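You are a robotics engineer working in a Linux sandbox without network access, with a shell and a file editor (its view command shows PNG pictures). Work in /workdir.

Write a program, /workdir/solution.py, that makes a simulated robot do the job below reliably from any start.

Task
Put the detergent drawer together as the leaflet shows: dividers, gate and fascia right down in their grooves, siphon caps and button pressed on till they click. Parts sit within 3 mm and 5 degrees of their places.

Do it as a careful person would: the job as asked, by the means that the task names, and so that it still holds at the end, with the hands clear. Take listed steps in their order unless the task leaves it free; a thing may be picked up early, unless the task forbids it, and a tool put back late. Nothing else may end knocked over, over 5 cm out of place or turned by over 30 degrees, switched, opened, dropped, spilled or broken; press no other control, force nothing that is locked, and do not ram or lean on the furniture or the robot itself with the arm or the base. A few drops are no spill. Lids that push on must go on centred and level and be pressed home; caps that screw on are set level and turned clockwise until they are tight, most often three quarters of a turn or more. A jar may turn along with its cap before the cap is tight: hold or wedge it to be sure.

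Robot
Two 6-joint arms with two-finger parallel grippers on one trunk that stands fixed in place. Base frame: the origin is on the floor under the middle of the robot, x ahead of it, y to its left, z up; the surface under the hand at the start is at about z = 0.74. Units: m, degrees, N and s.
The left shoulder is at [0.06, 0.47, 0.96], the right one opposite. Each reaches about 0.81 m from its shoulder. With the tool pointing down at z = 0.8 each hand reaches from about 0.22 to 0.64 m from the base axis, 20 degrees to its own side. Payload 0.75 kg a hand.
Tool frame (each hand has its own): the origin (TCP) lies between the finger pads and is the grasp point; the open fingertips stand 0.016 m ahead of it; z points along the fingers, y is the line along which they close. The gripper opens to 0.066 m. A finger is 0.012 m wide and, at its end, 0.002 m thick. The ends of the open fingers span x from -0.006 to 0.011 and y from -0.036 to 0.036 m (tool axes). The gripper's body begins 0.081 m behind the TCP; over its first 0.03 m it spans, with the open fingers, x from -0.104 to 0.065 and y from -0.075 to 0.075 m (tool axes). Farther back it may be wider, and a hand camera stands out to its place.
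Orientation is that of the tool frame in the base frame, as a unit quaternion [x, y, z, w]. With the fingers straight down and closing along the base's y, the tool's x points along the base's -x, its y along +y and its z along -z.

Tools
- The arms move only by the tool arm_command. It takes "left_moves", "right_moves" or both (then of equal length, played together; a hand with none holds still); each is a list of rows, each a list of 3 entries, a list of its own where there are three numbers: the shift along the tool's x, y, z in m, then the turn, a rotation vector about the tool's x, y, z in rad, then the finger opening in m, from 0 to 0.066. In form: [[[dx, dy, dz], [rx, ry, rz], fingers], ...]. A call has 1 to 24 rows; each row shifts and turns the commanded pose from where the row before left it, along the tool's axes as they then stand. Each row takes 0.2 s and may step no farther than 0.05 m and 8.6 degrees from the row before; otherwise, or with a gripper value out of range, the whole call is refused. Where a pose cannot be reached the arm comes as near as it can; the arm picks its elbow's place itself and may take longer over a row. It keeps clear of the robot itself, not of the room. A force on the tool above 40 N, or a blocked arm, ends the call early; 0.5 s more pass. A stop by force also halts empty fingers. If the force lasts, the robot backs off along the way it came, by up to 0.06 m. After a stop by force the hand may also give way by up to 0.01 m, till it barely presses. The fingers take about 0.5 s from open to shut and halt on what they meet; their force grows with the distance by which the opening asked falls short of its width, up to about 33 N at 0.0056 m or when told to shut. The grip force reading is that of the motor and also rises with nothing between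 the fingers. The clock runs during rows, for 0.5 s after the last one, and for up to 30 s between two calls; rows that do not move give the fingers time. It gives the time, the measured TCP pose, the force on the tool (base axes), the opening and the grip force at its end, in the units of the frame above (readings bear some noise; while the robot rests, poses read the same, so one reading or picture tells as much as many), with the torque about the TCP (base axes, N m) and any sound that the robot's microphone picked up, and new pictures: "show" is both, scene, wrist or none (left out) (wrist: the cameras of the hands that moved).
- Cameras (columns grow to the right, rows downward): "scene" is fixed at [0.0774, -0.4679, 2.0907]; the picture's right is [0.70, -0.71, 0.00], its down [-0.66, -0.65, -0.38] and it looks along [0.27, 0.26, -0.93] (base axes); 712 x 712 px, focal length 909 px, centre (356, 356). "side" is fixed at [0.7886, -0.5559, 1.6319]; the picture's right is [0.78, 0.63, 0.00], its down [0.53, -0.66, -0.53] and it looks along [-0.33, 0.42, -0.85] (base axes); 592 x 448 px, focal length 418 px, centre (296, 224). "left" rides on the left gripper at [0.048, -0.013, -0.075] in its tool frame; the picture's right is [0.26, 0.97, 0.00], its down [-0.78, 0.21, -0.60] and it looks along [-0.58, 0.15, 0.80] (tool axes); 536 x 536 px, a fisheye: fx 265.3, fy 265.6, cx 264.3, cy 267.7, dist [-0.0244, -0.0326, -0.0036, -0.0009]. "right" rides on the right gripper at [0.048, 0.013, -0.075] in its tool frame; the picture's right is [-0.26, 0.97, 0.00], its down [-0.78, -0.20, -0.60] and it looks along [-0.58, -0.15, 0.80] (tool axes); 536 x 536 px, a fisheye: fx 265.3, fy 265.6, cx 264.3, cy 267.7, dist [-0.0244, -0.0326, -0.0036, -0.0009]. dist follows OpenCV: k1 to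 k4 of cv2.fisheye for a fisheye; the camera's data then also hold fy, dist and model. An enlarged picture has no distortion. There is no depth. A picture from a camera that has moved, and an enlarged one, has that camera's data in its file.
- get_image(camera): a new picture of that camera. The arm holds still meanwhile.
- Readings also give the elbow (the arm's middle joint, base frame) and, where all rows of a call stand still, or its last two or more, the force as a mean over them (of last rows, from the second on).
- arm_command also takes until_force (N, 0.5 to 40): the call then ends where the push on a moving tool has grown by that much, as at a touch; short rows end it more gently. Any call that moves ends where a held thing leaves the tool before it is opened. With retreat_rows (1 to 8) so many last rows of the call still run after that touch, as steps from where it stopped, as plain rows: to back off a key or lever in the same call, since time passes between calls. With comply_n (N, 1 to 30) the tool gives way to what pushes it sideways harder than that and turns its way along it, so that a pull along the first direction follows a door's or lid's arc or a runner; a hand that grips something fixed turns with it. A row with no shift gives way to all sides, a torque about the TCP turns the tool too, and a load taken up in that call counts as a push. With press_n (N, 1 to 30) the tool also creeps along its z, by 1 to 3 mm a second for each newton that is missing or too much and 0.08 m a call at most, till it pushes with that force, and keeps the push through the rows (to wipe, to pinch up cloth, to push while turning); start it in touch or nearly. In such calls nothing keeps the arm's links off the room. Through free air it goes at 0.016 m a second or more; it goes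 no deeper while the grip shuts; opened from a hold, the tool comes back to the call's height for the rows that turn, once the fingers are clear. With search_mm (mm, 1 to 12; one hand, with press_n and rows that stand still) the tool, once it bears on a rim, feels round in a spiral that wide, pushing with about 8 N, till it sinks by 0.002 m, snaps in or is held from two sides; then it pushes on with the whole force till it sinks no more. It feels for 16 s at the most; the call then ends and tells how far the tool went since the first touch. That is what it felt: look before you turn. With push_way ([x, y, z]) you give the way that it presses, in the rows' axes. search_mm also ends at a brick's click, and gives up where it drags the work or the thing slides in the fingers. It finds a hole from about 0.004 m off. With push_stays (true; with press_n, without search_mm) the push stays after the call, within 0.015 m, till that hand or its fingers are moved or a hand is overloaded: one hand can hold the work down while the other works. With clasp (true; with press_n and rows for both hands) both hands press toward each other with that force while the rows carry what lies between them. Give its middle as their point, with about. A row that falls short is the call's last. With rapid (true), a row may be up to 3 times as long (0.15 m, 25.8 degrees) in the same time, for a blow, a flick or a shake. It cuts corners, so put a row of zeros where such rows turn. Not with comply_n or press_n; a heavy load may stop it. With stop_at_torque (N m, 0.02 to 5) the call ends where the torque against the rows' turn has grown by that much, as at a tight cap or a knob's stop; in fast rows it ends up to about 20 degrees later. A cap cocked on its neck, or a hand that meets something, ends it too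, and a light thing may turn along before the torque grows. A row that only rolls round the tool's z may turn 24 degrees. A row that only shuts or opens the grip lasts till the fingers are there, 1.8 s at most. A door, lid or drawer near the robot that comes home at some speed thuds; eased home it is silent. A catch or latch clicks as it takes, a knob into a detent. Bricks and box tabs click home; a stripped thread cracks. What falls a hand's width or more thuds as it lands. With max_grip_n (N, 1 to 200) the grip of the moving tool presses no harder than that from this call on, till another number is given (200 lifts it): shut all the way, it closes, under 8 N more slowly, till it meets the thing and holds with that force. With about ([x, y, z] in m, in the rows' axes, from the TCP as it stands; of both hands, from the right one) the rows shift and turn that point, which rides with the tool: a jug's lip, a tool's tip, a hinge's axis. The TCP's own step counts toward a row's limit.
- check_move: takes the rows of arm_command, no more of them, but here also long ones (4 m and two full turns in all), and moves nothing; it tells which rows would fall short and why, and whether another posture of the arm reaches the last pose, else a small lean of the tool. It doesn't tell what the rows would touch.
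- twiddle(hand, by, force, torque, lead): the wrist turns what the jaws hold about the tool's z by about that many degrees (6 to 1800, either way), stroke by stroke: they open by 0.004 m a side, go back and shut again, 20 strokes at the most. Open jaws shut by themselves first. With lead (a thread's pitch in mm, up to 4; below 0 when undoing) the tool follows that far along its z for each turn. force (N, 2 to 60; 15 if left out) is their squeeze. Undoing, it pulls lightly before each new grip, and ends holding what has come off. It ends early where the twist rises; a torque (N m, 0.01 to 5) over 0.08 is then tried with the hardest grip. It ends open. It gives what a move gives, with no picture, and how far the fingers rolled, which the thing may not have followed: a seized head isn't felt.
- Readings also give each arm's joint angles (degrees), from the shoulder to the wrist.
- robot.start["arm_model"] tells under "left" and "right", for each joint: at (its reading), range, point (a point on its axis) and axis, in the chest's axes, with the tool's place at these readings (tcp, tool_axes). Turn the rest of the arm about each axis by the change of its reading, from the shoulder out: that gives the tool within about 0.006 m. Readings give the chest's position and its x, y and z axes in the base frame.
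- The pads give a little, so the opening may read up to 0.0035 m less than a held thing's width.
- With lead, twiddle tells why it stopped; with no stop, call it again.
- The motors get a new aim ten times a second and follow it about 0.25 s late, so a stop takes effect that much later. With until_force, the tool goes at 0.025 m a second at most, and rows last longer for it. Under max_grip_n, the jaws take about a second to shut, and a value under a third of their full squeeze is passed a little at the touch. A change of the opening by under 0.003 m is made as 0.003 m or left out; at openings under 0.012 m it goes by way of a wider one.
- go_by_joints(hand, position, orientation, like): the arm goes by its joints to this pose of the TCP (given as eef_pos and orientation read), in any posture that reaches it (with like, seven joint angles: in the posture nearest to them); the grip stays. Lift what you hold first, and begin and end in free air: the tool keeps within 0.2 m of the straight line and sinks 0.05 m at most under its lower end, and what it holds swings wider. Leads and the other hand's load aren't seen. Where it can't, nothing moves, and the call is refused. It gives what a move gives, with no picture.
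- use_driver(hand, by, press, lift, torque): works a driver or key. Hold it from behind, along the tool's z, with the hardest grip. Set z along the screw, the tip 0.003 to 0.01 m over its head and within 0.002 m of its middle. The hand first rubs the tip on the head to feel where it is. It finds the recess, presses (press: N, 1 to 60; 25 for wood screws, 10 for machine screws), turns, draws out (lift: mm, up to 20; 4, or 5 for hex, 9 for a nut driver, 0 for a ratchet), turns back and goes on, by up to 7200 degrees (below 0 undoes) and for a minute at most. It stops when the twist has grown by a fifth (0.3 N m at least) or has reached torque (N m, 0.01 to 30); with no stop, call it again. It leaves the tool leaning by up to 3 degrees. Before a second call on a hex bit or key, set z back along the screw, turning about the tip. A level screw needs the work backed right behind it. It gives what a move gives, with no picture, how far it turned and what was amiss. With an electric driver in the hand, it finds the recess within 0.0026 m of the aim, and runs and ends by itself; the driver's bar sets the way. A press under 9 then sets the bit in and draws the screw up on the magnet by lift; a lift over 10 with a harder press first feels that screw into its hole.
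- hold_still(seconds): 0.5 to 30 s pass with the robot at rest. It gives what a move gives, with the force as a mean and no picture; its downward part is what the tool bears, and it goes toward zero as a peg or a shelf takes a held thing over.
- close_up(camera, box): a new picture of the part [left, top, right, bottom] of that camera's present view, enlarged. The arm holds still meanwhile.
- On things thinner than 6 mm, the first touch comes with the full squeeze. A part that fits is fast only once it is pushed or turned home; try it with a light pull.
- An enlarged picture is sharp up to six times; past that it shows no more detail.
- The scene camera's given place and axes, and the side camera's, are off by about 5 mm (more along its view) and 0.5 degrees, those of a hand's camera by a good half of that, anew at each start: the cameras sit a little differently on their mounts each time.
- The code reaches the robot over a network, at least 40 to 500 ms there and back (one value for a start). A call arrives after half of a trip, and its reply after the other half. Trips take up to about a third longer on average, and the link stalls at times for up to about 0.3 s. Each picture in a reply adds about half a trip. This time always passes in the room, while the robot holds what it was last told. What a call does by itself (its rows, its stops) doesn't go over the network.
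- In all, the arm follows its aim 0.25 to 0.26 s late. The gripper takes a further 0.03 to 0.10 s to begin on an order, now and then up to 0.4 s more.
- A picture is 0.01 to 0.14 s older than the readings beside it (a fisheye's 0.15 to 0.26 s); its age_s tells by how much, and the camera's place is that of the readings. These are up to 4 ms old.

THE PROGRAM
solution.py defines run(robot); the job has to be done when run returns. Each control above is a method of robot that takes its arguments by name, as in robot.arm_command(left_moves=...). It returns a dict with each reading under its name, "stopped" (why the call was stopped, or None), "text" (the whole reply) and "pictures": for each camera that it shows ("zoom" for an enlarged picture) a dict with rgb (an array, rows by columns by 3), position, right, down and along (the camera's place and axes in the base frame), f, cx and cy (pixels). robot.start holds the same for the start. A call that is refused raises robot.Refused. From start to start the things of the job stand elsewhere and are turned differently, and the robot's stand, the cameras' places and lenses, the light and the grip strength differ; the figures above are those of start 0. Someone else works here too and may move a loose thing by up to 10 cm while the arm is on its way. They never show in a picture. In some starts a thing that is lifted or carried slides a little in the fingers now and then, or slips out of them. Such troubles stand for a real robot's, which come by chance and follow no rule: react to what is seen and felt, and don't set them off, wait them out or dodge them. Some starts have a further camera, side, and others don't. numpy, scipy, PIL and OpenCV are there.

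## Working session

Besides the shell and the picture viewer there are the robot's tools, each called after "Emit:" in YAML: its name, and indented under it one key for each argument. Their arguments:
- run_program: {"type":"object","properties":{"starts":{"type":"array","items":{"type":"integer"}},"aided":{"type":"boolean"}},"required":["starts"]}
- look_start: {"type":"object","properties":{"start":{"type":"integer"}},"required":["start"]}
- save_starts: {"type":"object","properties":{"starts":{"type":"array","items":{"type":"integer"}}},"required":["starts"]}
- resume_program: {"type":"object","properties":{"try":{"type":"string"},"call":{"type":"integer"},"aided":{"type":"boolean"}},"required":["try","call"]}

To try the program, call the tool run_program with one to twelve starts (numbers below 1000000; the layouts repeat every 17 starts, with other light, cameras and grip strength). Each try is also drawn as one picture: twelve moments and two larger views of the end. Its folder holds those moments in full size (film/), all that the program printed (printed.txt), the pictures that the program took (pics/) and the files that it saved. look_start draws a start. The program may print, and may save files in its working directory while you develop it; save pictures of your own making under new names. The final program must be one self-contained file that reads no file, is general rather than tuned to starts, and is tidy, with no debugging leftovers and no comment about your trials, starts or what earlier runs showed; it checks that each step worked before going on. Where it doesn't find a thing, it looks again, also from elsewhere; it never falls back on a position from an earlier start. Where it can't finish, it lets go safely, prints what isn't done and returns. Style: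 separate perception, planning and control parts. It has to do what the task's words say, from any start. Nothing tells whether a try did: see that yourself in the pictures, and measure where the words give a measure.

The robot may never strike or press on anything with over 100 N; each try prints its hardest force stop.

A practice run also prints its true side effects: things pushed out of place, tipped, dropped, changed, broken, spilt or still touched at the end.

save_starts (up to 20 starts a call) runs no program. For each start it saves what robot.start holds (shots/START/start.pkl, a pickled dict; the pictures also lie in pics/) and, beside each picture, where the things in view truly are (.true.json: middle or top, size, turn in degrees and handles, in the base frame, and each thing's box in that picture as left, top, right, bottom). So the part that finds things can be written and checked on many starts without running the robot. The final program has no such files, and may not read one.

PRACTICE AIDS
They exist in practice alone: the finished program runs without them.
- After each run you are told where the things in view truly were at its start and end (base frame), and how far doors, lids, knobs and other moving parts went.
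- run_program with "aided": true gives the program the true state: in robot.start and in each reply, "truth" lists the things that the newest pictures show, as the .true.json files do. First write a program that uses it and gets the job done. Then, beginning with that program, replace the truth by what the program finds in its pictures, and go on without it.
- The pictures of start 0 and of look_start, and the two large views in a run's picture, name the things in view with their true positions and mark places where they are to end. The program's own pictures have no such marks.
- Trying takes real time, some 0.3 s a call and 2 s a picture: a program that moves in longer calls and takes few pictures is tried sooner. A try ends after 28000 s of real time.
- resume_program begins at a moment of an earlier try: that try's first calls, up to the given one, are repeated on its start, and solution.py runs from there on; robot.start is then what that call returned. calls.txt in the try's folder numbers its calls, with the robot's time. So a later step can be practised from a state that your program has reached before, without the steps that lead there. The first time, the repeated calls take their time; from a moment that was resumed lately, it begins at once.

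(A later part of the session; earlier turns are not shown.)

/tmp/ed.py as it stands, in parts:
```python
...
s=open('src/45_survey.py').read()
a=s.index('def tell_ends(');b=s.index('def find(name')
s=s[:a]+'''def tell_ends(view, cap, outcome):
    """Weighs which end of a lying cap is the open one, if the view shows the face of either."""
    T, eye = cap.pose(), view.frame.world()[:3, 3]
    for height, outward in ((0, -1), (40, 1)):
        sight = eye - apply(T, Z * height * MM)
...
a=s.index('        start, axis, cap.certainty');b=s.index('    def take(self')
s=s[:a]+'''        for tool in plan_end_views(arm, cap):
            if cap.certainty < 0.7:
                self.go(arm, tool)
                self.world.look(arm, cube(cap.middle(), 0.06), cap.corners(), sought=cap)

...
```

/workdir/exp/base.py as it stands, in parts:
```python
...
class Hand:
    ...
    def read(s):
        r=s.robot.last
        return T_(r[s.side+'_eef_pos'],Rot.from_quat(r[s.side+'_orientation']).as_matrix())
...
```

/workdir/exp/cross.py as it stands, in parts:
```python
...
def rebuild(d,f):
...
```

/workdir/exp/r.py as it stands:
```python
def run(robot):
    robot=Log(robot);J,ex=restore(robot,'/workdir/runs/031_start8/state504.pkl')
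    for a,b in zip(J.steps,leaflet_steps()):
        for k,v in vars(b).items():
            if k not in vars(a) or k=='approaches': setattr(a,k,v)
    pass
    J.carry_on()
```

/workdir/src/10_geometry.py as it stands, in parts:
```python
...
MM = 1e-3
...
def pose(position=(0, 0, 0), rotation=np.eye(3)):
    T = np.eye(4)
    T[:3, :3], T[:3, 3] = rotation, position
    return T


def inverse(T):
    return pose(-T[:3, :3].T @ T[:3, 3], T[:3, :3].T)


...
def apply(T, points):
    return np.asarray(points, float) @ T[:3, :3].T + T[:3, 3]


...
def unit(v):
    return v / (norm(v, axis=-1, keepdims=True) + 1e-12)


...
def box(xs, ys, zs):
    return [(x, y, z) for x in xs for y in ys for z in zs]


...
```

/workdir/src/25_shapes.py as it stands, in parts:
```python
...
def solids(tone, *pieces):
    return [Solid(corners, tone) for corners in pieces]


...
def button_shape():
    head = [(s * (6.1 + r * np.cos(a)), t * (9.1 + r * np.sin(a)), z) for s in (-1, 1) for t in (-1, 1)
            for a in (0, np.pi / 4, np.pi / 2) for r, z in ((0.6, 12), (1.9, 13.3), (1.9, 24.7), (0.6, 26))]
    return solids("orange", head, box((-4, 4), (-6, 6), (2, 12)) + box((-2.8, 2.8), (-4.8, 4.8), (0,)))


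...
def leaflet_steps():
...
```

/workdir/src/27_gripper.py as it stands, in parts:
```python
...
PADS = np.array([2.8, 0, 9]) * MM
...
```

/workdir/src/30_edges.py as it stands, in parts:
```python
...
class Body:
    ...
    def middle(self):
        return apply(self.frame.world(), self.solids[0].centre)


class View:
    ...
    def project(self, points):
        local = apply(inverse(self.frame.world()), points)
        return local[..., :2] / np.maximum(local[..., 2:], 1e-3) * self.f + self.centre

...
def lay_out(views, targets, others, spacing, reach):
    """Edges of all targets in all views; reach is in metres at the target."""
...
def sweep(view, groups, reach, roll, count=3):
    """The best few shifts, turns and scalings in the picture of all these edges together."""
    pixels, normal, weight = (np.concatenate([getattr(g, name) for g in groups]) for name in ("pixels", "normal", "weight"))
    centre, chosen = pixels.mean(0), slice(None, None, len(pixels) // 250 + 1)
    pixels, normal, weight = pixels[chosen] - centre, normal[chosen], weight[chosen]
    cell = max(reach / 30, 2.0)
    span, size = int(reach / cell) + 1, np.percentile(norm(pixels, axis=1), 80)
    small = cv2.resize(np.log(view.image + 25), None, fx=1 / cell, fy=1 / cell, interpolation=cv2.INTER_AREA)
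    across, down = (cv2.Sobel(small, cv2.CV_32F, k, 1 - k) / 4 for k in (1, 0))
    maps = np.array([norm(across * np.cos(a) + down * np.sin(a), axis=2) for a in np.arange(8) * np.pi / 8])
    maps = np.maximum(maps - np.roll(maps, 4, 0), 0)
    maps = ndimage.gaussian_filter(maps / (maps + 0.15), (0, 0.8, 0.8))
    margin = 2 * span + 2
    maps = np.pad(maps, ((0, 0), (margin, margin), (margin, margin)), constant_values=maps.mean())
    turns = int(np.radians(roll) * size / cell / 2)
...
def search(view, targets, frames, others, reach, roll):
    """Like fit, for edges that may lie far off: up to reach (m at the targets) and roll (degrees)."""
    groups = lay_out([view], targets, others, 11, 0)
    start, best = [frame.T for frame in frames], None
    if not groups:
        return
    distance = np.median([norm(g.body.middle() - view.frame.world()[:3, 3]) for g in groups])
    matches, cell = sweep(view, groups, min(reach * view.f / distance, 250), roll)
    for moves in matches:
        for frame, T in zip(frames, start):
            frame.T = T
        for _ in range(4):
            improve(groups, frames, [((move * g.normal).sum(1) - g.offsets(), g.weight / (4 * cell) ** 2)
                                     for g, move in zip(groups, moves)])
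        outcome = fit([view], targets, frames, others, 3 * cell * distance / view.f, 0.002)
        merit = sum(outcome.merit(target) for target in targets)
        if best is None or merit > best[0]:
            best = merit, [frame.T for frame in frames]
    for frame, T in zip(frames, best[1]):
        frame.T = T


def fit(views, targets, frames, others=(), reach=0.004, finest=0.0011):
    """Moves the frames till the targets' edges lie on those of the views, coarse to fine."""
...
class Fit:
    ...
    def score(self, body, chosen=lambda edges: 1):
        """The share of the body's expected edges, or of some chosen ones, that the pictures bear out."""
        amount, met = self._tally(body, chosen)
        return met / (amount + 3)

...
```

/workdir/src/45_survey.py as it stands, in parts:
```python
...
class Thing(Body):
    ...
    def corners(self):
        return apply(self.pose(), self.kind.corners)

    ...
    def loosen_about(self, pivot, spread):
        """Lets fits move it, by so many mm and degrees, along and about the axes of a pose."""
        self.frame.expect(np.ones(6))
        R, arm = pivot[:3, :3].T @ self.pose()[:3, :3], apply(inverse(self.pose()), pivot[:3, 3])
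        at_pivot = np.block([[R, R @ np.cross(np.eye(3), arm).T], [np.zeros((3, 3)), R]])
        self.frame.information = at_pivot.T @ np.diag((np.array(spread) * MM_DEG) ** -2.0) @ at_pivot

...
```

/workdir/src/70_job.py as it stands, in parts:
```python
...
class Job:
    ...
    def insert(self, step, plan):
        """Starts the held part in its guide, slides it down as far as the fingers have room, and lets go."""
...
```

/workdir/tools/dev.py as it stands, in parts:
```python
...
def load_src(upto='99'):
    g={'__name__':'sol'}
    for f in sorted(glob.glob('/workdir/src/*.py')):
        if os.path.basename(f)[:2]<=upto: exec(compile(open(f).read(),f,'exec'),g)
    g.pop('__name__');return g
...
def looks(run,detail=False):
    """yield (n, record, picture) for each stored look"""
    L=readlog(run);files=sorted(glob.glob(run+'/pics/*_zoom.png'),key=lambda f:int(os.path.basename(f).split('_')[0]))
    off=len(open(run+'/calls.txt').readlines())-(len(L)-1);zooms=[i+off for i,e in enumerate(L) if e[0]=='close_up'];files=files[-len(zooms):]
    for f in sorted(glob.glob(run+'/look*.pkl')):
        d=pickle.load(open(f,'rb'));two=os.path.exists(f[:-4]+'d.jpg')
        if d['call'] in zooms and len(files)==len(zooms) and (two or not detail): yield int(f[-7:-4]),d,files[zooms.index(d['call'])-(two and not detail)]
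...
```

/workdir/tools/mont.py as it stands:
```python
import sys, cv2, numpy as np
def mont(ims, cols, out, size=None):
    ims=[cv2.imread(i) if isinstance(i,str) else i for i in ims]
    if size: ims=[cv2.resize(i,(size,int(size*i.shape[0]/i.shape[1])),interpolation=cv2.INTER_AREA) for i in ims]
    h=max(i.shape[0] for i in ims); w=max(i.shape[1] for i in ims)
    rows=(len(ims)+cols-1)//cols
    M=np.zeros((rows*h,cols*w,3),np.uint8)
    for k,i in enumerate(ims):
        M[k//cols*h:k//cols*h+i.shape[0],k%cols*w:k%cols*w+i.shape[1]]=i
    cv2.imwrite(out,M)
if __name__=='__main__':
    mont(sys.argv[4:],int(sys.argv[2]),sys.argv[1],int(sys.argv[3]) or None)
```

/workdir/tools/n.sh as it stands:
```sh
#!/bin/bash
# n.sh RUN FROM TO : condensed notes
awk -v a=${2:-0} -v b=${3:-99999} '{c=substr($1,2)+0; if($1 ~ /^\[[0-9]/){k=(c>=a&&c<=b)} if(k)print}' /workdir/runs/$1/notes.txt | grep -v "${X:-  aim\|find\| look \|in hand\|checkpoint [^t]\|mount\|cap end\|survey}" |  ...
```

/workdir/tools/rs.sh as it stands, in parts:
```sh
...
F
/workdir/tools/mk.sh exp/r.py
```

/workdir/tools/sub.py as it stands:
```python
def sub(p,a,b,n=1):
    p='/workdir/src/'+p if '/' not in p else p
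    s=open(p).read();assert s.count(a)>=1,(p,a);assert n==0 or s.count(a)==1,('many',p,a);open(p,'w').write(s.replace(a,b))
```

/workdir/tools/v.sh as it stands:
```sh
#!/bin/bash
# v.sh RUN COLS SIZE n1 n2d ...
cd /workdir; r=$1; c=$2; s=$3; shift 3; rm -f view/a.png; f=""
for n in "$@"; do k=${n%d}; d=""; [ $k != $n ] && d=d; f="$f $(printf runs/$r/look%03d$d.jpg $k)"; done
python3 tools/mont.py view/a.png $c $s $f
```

```bash
cd /workdir && grep -l "slipped\|left the tool" runs/*/notes.txt | wc -l; grep -H "slipped\|left the tool" runs/*/notes.txt | grep TROUBLE | cut -c1-140; X="find\|in hand\|checkpoint [^t]\|mount\|cap end\|survey\| look " W=120 tools/n.sh 034_start4 228 250; X="find\|in hand\|checkpoint [^t]\|mount\|cap end\|survey" W=130 tools/n.sh 034_start7 410 500 | grep -v " aim" | head -50
```

```text
2
runs/030_start17/notes.txt:[325 654s] TROUBLE the right arm was stopped: stopped in row 18 (right hand): the held thing left the tool; the c
runs/034_start4/notes.txt:[248 438s] TROUBLE the left arm was stopped: stopped in row 5 (left hand): the held thing left the tool; the comma
[228 401s] rel [-1.2 7.31 1.46 -0.94 6.89 8.1 ] 2.7
[231 406s] rel [-0.79 29.81 30.08 -1.14 29.6 34.81] 1.5
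[232 409s] aim [ 0.09 -0.49 0.71 -0.13 -0.1 -0.16] [ 6.6 -9.1 -1.3]
[233 409s] rel [ 2.08 2.5 6.07 2.11 2.33 10.3 ] 1.0
[234 412s] aim [-1.51 -1.27 1.35 -0.01 0.05 -0.16] [ 6.5 -8.4 -1.7]
[235 414s] aim [-0.95 -1.52 0.72 0.01 -0.1 -0.04] [ 6.8 -8.8 -2.6]
[236 416s] aim [-1.05 -0.2 0.58 0.03 0.29 -0.27] [ 7.1 -8.4 -1.7]
[237 418s] aim [ 2.15 2.63 -1.79 0.22 0.03 0.2 ] [ 6.9 -10.5 -1.7]
[238 421s] aim [-0.11 -0.16 0.74 -0.29 -0.3 0.16] [ 6.7 -9.4 -1.7]
[239 421s] rel [ 0.16 1.33 2.38 -0.56 1.14 6.8 ] 3.4
[240 423s] aim [-1.1 -0.76 0.37 -0.06 0.03 -0.19] [ 6.8 -8. -1.7]
[241 425s] aim [ 0.29 2.69 -2.73 0.58 0.15 0.15] [ 6.1 -10.4 -0.5]
[242 428s] aim [ 0.74 2.1 -3.11 0.49 0.23 0.3 ] [ 6.4 -9.8 -0.1]
[243 430s] aim [-0.66 -1.8 1.5 -0.16 0.1 -0.2 ] [ 6.5 -10.5 -0.7]
[244 432s] aim [ 0.54 1.74 -2.5 -0.09 0.19 -0. ] [ 6.3 -10.7 -0.2]
[245 432s] rel [ 1.67 2.73 5.64 1.03 2.55 10.02] 0.8
[247 435s] rel [-0.22 -0.37 -1.45 -1.8 -0.68 4.03] 5.5
[248 438s] STOPPED left stopped in row 5 (left hand): the held thing left the tool; the commanded pose is now the measur
[248 438s] TROUBLE the left arm was stopped: stopped in row 5 (left hand): the held thing left the tool; the commanded p
[248 438s] checkpoint trouble
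[410 727s] look 116 [-0.17 -0.6 0.01 -0.17 0.06 0.07] drawe:0.70 long :0.51 gate:0.51 cover:0.77
[410 727s] off seat cover 0.77 [-0.3 0.28 0.65] 1.908
[410 727s] next button -6.4 -6.0 best -5.9
[413 734s] look 117 [ 0.62 -1.28 -0.99 -0.03 -0.1 -0.1 ] drawe:0.42 sipho:0.72 cover:0.72 butto:0.27
[413 734s] TROUBLE the button is not where it was
[413 734s] checkpoint trouble
[425 746s] next button -6.3 -5.9 best -5.9
[429 765s] look 118 [ 0.45 -0.43 -0.92 -0.21 -0.1 0.13] drawe:0.44 sipho:0.78 butto:0.42
[429 765s] take button right -6.22 lean 36.0 [-16.03 0. 26.99] 0.022 0.008
[432 769s] look 119 [ 0.44 1.3 -2.42 0.64 -0.36 0.6 ] sipho:0.70 butto:0.56
[434 772s] look 120 [-0.48 0.01 1.6 0.89 -0.1 0.6 ] sipho:0.64 butto:0.47
[436 775s] gripped [ 0.28 0.05 -0.02] 0.020
[439 778s] lengthwise -2.408 [ 8.17 10.63 -2.17 -3.04 -9.65 -7.96 -10.64 -8.31 -11.41 -8.02 -10.91]
[439 778s] look 121 [ 1.49 0.61 -2.62 -0.16 -0.5 -0.35] drawe:0.60 sipho:0.79 butto:0.41
[443 786s] look 122 [ 0.44 -1.28 1.67 -0.06 -0.03 -0.22] drawe:0.52 long :0.48 gate:0.78 cover:0.75 divid:0.62 butto:0.57 fasci:0.
[443 786s] rel [-3.8 -1.48 33.53 -3.8 -1.48 33.53] 5.4
[446 790s] look 123 [ 0.42 0.86 -0.21 0.16 0.01 0.17] drawe:0.50 long :0.55 cover:0.73 sipho:0.76 butto:0.46 fasci:0.85
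[446 790s] rel [-0.46 1.11 9.25 -0.46 1.11 9.25] 1.6
[449 794s] look 124 [-0.02 0.24 -0.04 -0.01 0.04 -0.05] drawe:0.48 long :0.52 cover:0.77 sipho:0.75 butto:0.37 fasci:0.86
[449 794s] rel [0.23 0.16 1.89 0.23 0.16 1.89] 0.3
[452 796s] look 125 [-0.15 -0.16 0.13 0.04 0.02 -0.04] drawe:0.50 long :0.62 cover:0.77 sipho:0.75 butto:0.33 fasci:0.86
[452 796s] rel [-0.78 0.99 0.5 -0.78 0.99 0.5 ] 1.4
[455 799s] look 126 [ 0.07 0.15 -0.01 0. 0.01 0.02] drawe:0.48 long :0.58 cover:0.77 sipho:0.74 butto:0.38 fasci:0.85
[455 799s] rel [-1.39 1.15 0.54 -1.39 1.15 0.54] 2.0
[459 804s] look 127 [ 0.08 -0.26 0. -0.04 -0.01 -0.02] drawe:0.50 long :0.51 gate:0.73 cover:0.77 divid:0.55 butto:0.51
[459 804s] rel [-0.38 -0.38 32.29 -0.38 -0.38 32.29] 0.5
[462 807s] look 128 [-0.04 0.11 -0.25 -0.12 0. 0. ] drawe:0.55 long :0.59 cover:0.77 sipho:0.84 butto:0.50 fasci:0.57
[462 807s] rel [2.52 0.25 8.5 2.52 0.25 8.5 ] 1.1
[466 812s] look 129 [ 0.01 0.3 -0.03 0.03 0.04 0.02] drawe:0.49 long :0.59 cover:0.79 sipho:0.86 butto:0.41 fasci:0.50
[466 812s] rel [ 2.58 -0.26 3.08 2.58 -0.26 3.08] 1.2
[469 815s] look 130 [-0.01 -0.03 -0.04 -0.06 0.08 -0.05] drawe:0.45 long :0.55 cover:0.77 sipho:0.88 butto:0.32 fasci:0.79
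[469 815s] rel [ 3.39 -0.19 -0.91 3.39 -0.19 -0.91] 2.4
[472 817s] look 131 [ 0.05 0.07 -0.07 0.02 0.01 -0.03] drawe:0.45 long :0.56 cover:0.78 sipho:0.89 butto:0.30 fasci:0.82
[472 817s] rel [ 3.15 -0.15 -0.93 3.15 -0.15 -0.93] 2.0
[476 822s] look 132 [ 0.02 -0.17 -0.02 -0.03 -0.07 -0.01] drawe:0.53 long :0.51 gate:0.70 cover:0.77 divid:0.48 butto:0.54
[476 822s] rel [ 2.21 0.32 33.11 2.21 0.32 33.11] 0.7
[479 826s] look 133 [ 0.18 0.03 0.13 -0.03 -0.04 -0.01] drawe:0.53 long :0.56 cover:0.71 butto:0.45 fasci:0.55
[479 826s] rel [-1.85 0.07 9.38 -1.85 0.07 9.38] 0.2
[483 831s] look 134 [ 0.24 -0.09 0.2 0.08 0.1 -0.04] drawe:0.49 long :0.58 cover:0.80 sipho:0.87 butto:0.42 fasci:0.50
[483 831s] rel [-1.34 -0.37 2.71 -1.34 -0.37 2.71] 0.7
[486 834s] look 135 [-0.12 0.02 -0.08 -0.03 -0.11 -0. ] drawe:0.50 long :0.57 cover:0.79 butto:0.36 fasci:0.84
[486 834s] rel [-2.92 1.26 0.9 -2.92 1.26 0.9 ] 1.7
[489 837s] look 136 [ 0.11 0.15 -0.18 -0.05 0.04 0.09] drawe:0.50 long :0.53 cover:0.78 butto:0.33 fasci:0.54
[489 837s] rel [-3.02 1.25 0.87 -3.02 1.25 0.87] 1.8
[493 842s] look 137 [-0.1 -0.24 0.28 0.07 -0.05 -0.02] drawe:0.55 long :0.50 gate:0.67 cover:0.76 divid:0.53 butto:0.49
[493 842s] rel [-1.16 0.67 32.3 -1.16 0.67 32.3 ] 0.8
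[496 845s] look 138 [ 0.06 -0.1 -0.03 -0.04 0.03 0.05] drawe:0.53 long :0.57 cover:0.74 butto:0.48 fasci:0.59
[496 845s] rel [-0.5 -1.37 8.2 -0.5 -1.37 8.2 ] 2.0
```

```bash
cd /workdir && tools/v.sh 034_start7 3 620 117 124d 125d 130d 135d 136d; X="find\|in hand\|checkpoint [^t]\|mount\|cap end\|survey\| look " W=120 tools/n.sh 030_start17 310 326 | grep -v " aim"
```

```text
[313 631s] take cover right -1.98 lean 30.0 [ 8.17 -0. 24.56] 0.005 0.013
[321 645s] gripped [ 0.69 -0.59 0.57] 0.005
[325 654s] STOPPED right stopped in row 18 (right hand): the held thing left the tool; the commanded pose is now the mea
[325 654s] TROUBLE the right arm was stopped: stopped in row 18 (right hand): the held thing left the tool; the commande
[325 654s] checkpoint trouble
```

View /workdir/view/a.png

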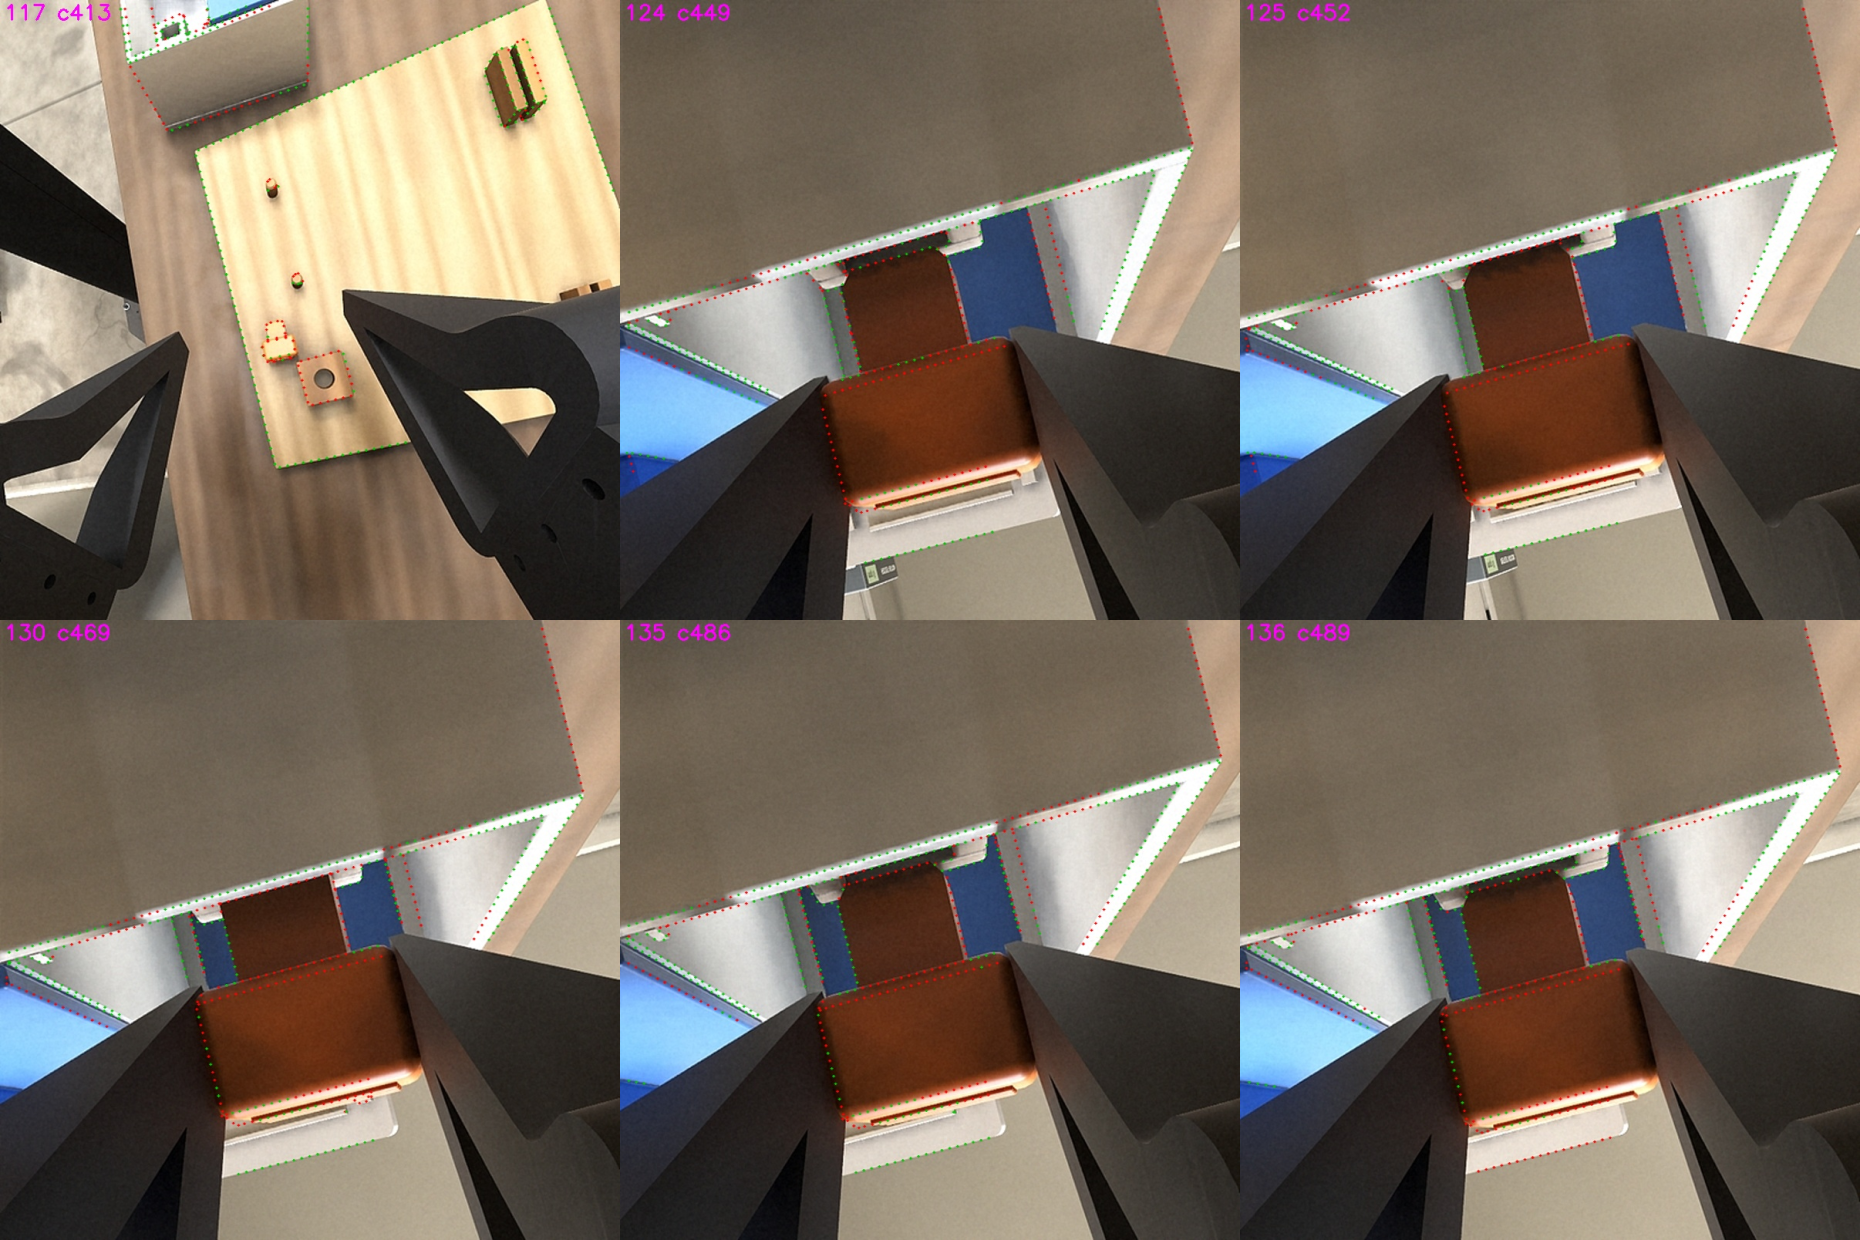

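```bash
cd /workdir && python3 - <<'E'
import json,glob,sys
sys.path.insert(0,'tools');sys.path.insert(0,'exp')
f=glob.glob('shots/0/pics/*scene.true.json')[0]
d=json.load(open(f))
for t in (d if isinstance(d,list) else d['things']):
    if 'key' in str(t.get('name')) or 'button' in str(t.get('name')): print(t)
from cross import *
tiles=[];keep=[]
for run in ['runs/034_start7','runs/034_start2','runs/034_start3','runs/034_start9','runs/034_start14','runs/031_start0','runs/031_start5','runs/031_start8','runs/031_start18']:
    k=0;tot=0
    for n,d,f in looks(run,True):
        H=[t for t in d['things'] if t[2] and t[0]=='button']
        if not H: continue
        tot+=1;k+=1
        if k!=2: continue
        tool,v,th,D=rebuild(d,f);H=[t for t in th if t.held][0]
        px=v.project(H.corners());c=(px.min(0)+px.max(0))/2;s=np.ptp(px,axis=0).max()*0.62;kk=220/s
        M=np.array([[kk,0,220-kk*c[0]],[0,kk,220-kk*c[1]]]);im=cv2.warpAffine(v.rgb[:,:,::-1],M,(440,440),flags=cv2.INTER_CUBIC)
        im=(255*(im/255.)**0.7).astype(np.uint8)
        for g in lay_out([v],[H],th,9,0.001):
            for q in g.pixels: cv2.circle(im,tuple(int(a) for a in (M@np.r_[q,1])*16),16,(255,255,0),-1,cv2.LINE_AA,4)
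        cv2.putText(im,run[5:]+' %d'%n,(5,25),0,0.7,(255,0,255),2);tiles.append(im)
    print(run,tot)
while len(tiles)%3: tiles.append(tiles[0]*0)
cv2.imwrite('view/a.png',np.vstack([np.hstack(tiles[i:i+3]) for i in range(0,len(tiles),3)]))
E
```

```text
{'name': 'release button', 'centre': [0.367, -0.494, 0.748], 'size': [0.016, 0.022, 0.026], 'yaw': -157.0, 'tilt': 90, 'foot_top_z': [0.74, 0.756], 'box': [498, 574, 516, 596]}
runs/034_start7 42
runs/034_start2 6
runs/034_start3 7
runs/034_start9 6
runs/034_start14 13
runs/031_start0 6
runs/031_start5 13
runs/031_start8 12
runs/031_start18 8
```

View /workdir/view/a.png

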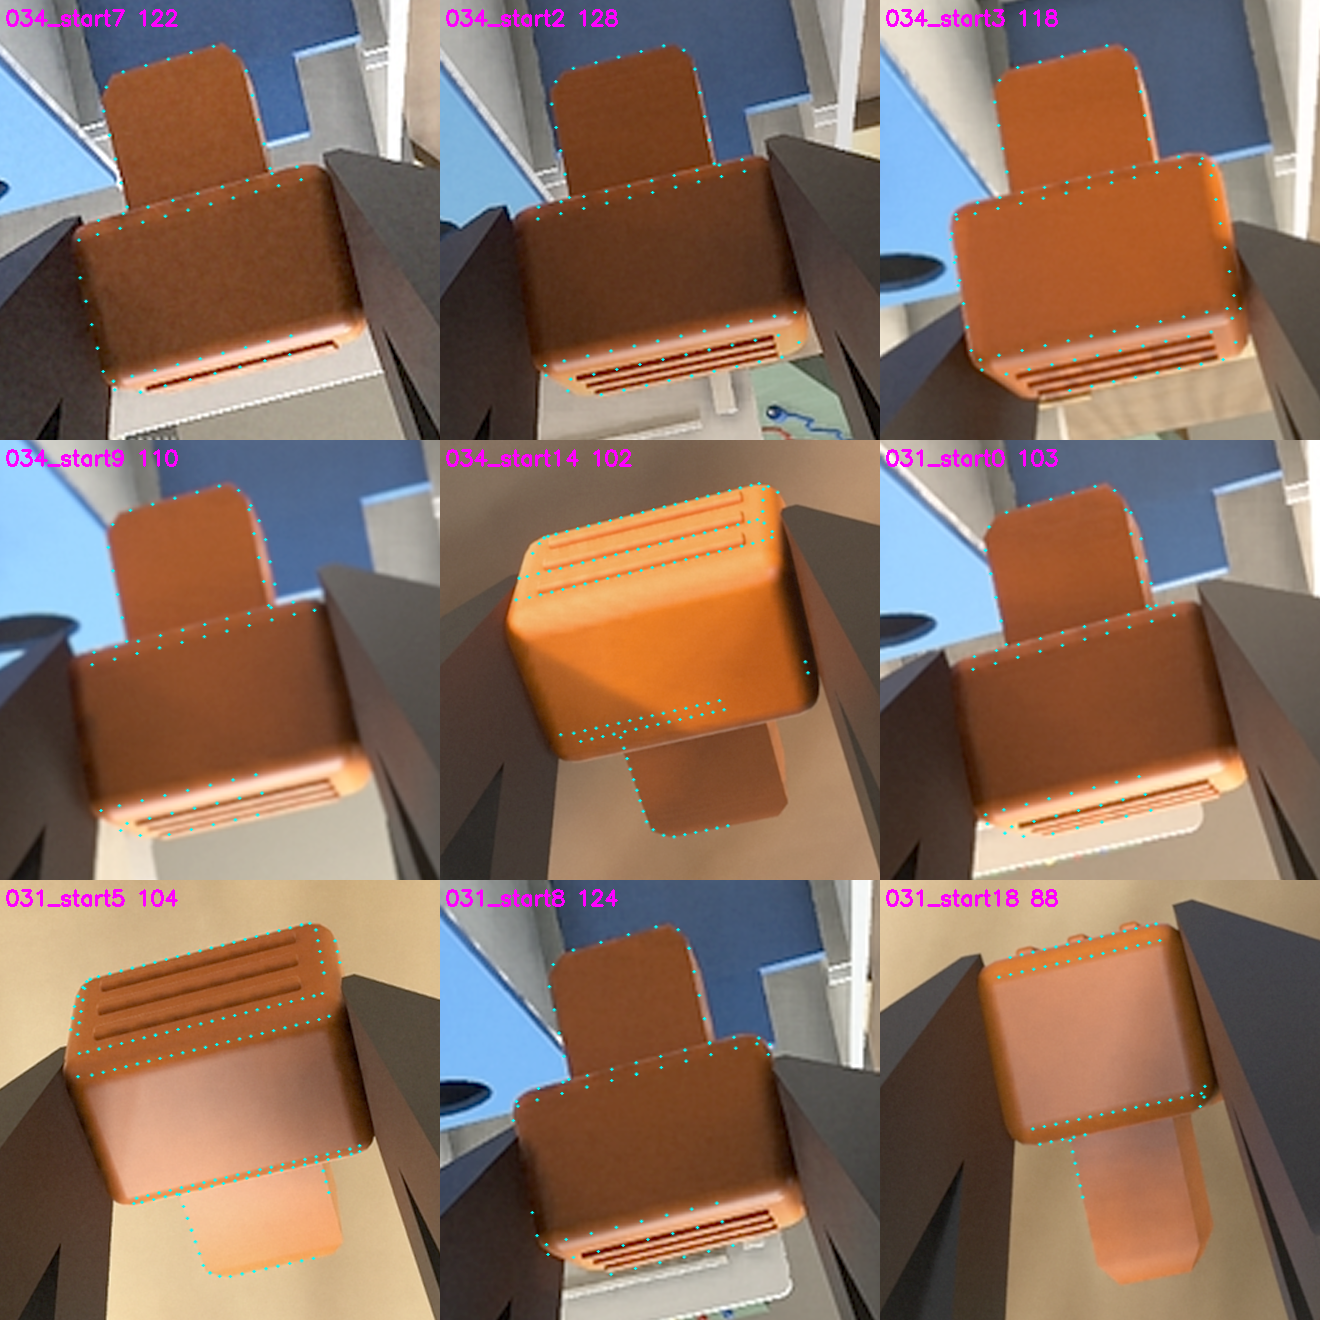

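```bash
cd /workdir && cat > /tmp/p1.py <<'E'
import sys;sys.path.insert(0,'/workdir/tools')
from sub import sub
sub('25_shapes.py','''    head = [(s * (6.1 + r * np.cos(a)), t * (9.1 + r * np.sin(a)), z) for s in (-1, 1) for t in (-1, 1)
            for a in (0, np.pi / 4, np.pi / 2) for r, z in ((0.6, 12), (1.9, 13.3), (1.9, 24.7), (0.6, 26))]
    return solids("orange", head, box((-4, 4), (-6, 6), (2, 12)) + box((-2.8, 2.8), (-4.8, 4.8), (0,)))
''','''    arc = np.linspace(0, np.pi / 2, 4)
    octant = [(6 + 2 * np.cos(a) * np.cos(b), 9 + 2 * np.sin(a) * np.cos(b), 5 + 2 * np.sin(b)) for a in arc for b in arc]
    head = [np.multiply(point, signs) + (0, 0, 19) for point in octant for signs in box(*[(-1, 1)] * 3)]
    ridges = [box((x - 0.8, x + 0.8), (-8, 8), (26, 26.5)) for x in (-4, 0, 4)]
    return solids("orange", head, box((-4, 4), (-6, 6), (1.5, 12)) + box((-2.8, 2.8), (-4.8, 4.8), (0,)), *ridges)
''')
# guard
sub('30_edges.py','''    if not groups:
        return
''','''    if sum(len(g.points) for g in groups) < 6:
        return
''')
sub('30_edges.py','span, size = int(reach / cell) + 1, np.percentile(norm(pixels, axis=1), 80)','span, size = int(reach / cell) + 1, max(np.percentile(norm(pixels, axis=1), 80), cell)')
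E
python3 /tmp/p1.py; sed -n 86,127p src/10_geometry.py; cat > exp/btn.py <<'E'
import sys;sys.path.insert(0,'tools');sys.path.insert(0,'exp')
from cross import *
for run in ['runs/034_start7','runs/034_start2','runs/034_start3','runs/034_start9','runs/034_start14','runs/031_start0','runs/031_start5','runs/031_start8','runs/031_start18']:
    k=0;out=[]
    for n,d,f in looks(run,True):
        H=[t for t in d['things'] if t[2] and t[0]=='button']
        if not H or not any(t[0]=='drawer' for t in d['things']): continue
        tool,v,th,D=rebuild(d,f);H=[t for t in th if t.held][0]
        if norm(H.middle()-D.middle())>.125: continue
        k+=1
        if k>5: break
        T=H.frame.T;tip=apply(inverse(D.pose()),H.pose()[:3,3])
        for it in range(3):
            H.loosen_about(tool.T@pose(PADS),(1.5,0.3,1.5,1,3,1));o=fit([v],[H],[H.frame],th,0.002,0.0008)
        out.append('%s %.2f'%(((apply(inverse(D.pose()),H.pose()[:3,3])-tip)/MM).round(1),o.score(H)))
    print(run[5:],*out)
E
python3 exp/btn.py; for r in 034_start7 034_start2 034_start3 034_start9 034_start14 031_start0 031_start5 031_start8 031_start18; do echo -n "$r "; awk '/next button/{b=1} /next fascia/{b=0} b&&/rel/{l=$0} b&&/ down /{print l}' runs/$r/notes.txt; done
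```

```text
class Solid:
    """A convex piece of a shape, given by its corners in millimetres."""

    def __init__(self, corners, tone):
        self.corners = np.asarray(corners, float) * MM
        self.tone = tone
        hull = ConvexHull(self.corners / MM)
        planes, face_of = [], []
        for equation in hull.equations:
            same = [i for i, p in enumerate(planes) if np.abs(p - equation).max() < 1e-5]
            face_of.append(same[0] if same else len(planes))
            if not same:
                planes.append(equation)
        self.normals = np.array(planes)[:, :3]
        self.offsets = -np.array(planes)[:, 3] * MM
        edges = {}
        for a, (simplex, neighbours) in enumerate(zip(hull.simplices, hull.neighbors)):
            for k, b in enumerate(neighbours):
                if face_of[a] < face_of[b]:
                    edges[tuple(sorted(np.delete(simplex, k)))] = (face_of[a], face_of[b])
        self.edges = np.array(list(edges))
        self.edge_faces = np.array(list(edges.values()))
        self.centre = (self.corners.min(0) + self.corners.max(0)) / 2
        self.radius = norm(self.corners - self.centre, axis=1).max()

    def cast(self, origin, rays):
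        """Distance along each ray to this solid (inf for a miss) and the face that is hit."""
        slopes = rays @ self.normals.T
        room = self.offsets - self.normals @ origin
        slopes[np.abs(slopes) < 1e-12] = 1e-12
        t = room / slopes
        entering = np.where(slopes < 0, t, -np.inf)
        face = entering.argmax(1)
        near = entering[np.arange(len(rays)), face]
        far = np.where(slopes > 0, t, np.inf).min(1)
        return np.where((near < far) & (near > 0), near, np.inf), face

    def distance(self, points):
        """A lower bound of the distance from each point, negative inside."""
        return (points @ self.normals.T - self.offsets).max(1)


034_start7 [-2.9  0.5 -1.1] 0.57 [-2.7  0.4 -1. ] 0.61 [-2.5  0.4 -0.9] 0.47 [-1.9  0.2 -0.7] 0.46 [-2.   0.2 -0.7] 0.45
034_start2 [-1.6  0.2 -0.5] 0.40 [-0.7  0.1 -0.2] 0.41 [-0.8  0.1 -0.3] 0.33 [ 3.  -0.3  0.1] 0.25 [ 2.6 -0.3  0.4] 0.48
034_start3 [-0.6  0.1 -0.3] 0.58 [-0.3  0.2 -0.1] 0.45 [-0.2  0.1  0.1] 0.42 [-0.2  0.2  0.1] 0.38 [-1.3  0.4 -0.1] 0.44
034_start9 [-0.7  0.2 -0.2] 0.42 [-0.3  0.   0.1] 0.51 [-0.6  0.1 -0.1] 0.54 [-2.1  0.6 -1. ] 0.52 [ 1.7  0.1 -0.6] 0.55
034_start14 [-2.9  0.5 -1.3] 0.38 [-3.2  0.6 -1.4] 0.39 [-3.4  0.7 -1.6] 0.45 [-1.   0.3 -1.4] 0.36 [-1.   0.3 -1.2] 0.35
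031_start0 [-1.   0.2 -0.3] 0.58 [-1.3  0.2 -0.4] 0.42 [-2.   0.4 -0.7] 0.49 [-1.9  0.5 -1.1] 0.58 [ 2.2  0.  -0.2] 0.15
031_start5 [-3.   0.5 -1.2] 0.61 [-3.2  0.5 -1.3] 0.55 [-2.4  0.6 -1.2] 0.47 [-2.6  0.4 -0.8] 0.37 [-2.6  0.4 -1.1] 0.67
031_start8 [-2.   0.3 -0.7] 0.45 [-1.1  0.2 -0.4] 0.45 [-0.8  0.1 -0.2] 0.36 [-0.7  0.1 -0.2] 0.45 [-0.8  0.1 -0.2] 0.49
031_start18 [ 0.1  0.1 -0.2] 0.45 [ 0.1  0.4 -0. ] 0.43 [ 0.  -0.   0.2] 0.44 [-0.1 -0.9  0.3] 0.44 [ 0.1 -0.4  0.1] 0.41
034_start7 [593 964s] rel [ 3.34 -0.39 -5.57  3.34 -0.39 -5.57] 2.3
034_start2 [435 784s] rel [-1.48  0.29 -5.83 -1.48  0.29 -5.83] 2.1
034_start3 [538 1106s] rel [ 1.9  -0.62 -3.55  1.9  -0.62 -3.55] 2.7
034_start9 [432 834s] rel [ 4.54 -1.04 -4.31  4.54 -1.04 -4.31] 6.5
034_start14 
[439 859s] rel [ 3.54 -0.59 -4.97  3.54 -0.59 -4.97] 2.6
031_start0 [369 804s] rel [ 3.95 -0.38 -4.99  3.95 -0.38 -4.99] 5.6
031_start5 
[440 886s] rel [ 2.62 -0.39 -4.31  2.62 -0.39 -4.31] 1.3
031_start8 [486 1014s] rel [ 2.15 -0.13 -4.55  2.15 -0.13 -4.55] 0.6
031_start18 
[349 648s] rel [ 0.05  0.74 -3.94  0.05  0.74 -3.94] 1.1
```

```bash
cd /workdir && cat > exp/bias.py <<'E'
import sys;sys.path.insert(0,'tools')
from dev import *
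globals().update(load_src('47'))
res={}
steps=leaflet_steps()
for run in sorted(sum([glob.glob('runs/%s_*'%a) for a in sys.argv[1:]],[])):
    L=open(run+'/notes.txt').read().splitlines()
    for i,l in enumerate(L):
        if 'checkpoint released' not in l: continue
        n=[int(x.split()[3]) for x in L[:i] if x.split()[2:3]==['look']][-1]
        d=pickle.load(open(run+'/look%03d.pkl'%n,'rb'));H=[t for t in d['things'] if t[2]];D=[t for t in d['things'] if t[0]=='drawer']
        if not H or not D: continue
        name=H[0][0];T=inverse(D[0][1])@H[0][1];eye=apply(inverse(D[0][1]),d['camera'][:3,3])
        seat=min((s.seat for s in steps if s.name==name),key=lambda S:norm(S[:2,3]-T[:2,3]))
        off=(T[:3,3]-seat[:3,3])/MM;u=unit((eye-T[:3,3])[:2]);el=np.degrees(np.arcsin(unit(eye-T[:3,3])[2]))
        res.setdefault(name,[]).append((off[:2]@u,off[0]*u[1]-off[1]*u[0],off[2],el))
for k,v in res.items():
    v=np.array(v);print(k,len(v),'toward camera %.1f+-%.1f'%(v[:,0].mean(),v[:,0].std()),'across %.1f+-%.1f'%(v[:,1].mean(),v[:,1].std()),'z %.1f+-%.1f'%(np.median(v[:,2]),v[:,2].std()),'elev %.0f'%v[:,3].mean())
    if k in('cap','gate','short divider'): print('   ',' '.join('%.1f/%.0f'%(a,e) for a,_,_,e in v))
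E
python3 exp/bias.py 031 034
```

```text
long divider 15 toward camera 0.4+-0.8 across -0.2+-0.4 z 0.9+-4.0 elev 63
short divider 26 toward camera -0.3+-0.4 across -0.0+-0.4 z 0.9+-2.0 elev 63
    0.0/62 -0.2/45 -0.4/83 0.3/78 -0.4/86 -1.2/47 -1.0/57 -0.2/51 -0.5/43 0.4/70 -0.3/54 -0.0/83 -0.3/58 -0.4/83 0.2/78 -0.2/86 0.6/79 -0.7/51 -1.0/52 -0.7/52 -0.3/42 0.3/45 -0.6/59 -0.5/83 0.2/78 -0.7/45
gate 12 toward camera -0.3+-0.6 across 0.2+-0.3 z 0.8+-0.8 elev 69
    -1.4/42 0.2/78 -0.5/83 -1.0/50 -0.7/55 -0.5/70 -0.1/82 0.5/83 -1.0/37 0.1/82 0.8/84 -0.2/84
cap 21 toward camera -0.9+-1.0 across 0.0+-0.3 z 9.9+-4.8 elev 31
    -0.4/28 -2.3/23 -1.2/25 -1.7/23 -0.4/34 -0.4/20 -0.6/32 0.7/27 -1.9/38 -2.3/26 -0.6/32 -0.0/73 0.2/25 0.8/26 -0.6/31 -0.4/32 -2.5/32 -1.4/27 -2.2/33 0.4/41 -2.0/20
cover 9 toward camera 0.2+-0.5 across -0.1+-0.5 z 0.8+-0.8 elev 83
button 9 toward camera 2.7+-2.3 across 0.2+-0.2 z 3.1+-1.2 elev 21
fascia 7 toward camera -0.2+-0.6 across -0.1+-0.8 z 1.9+-1.4 elev 81
```

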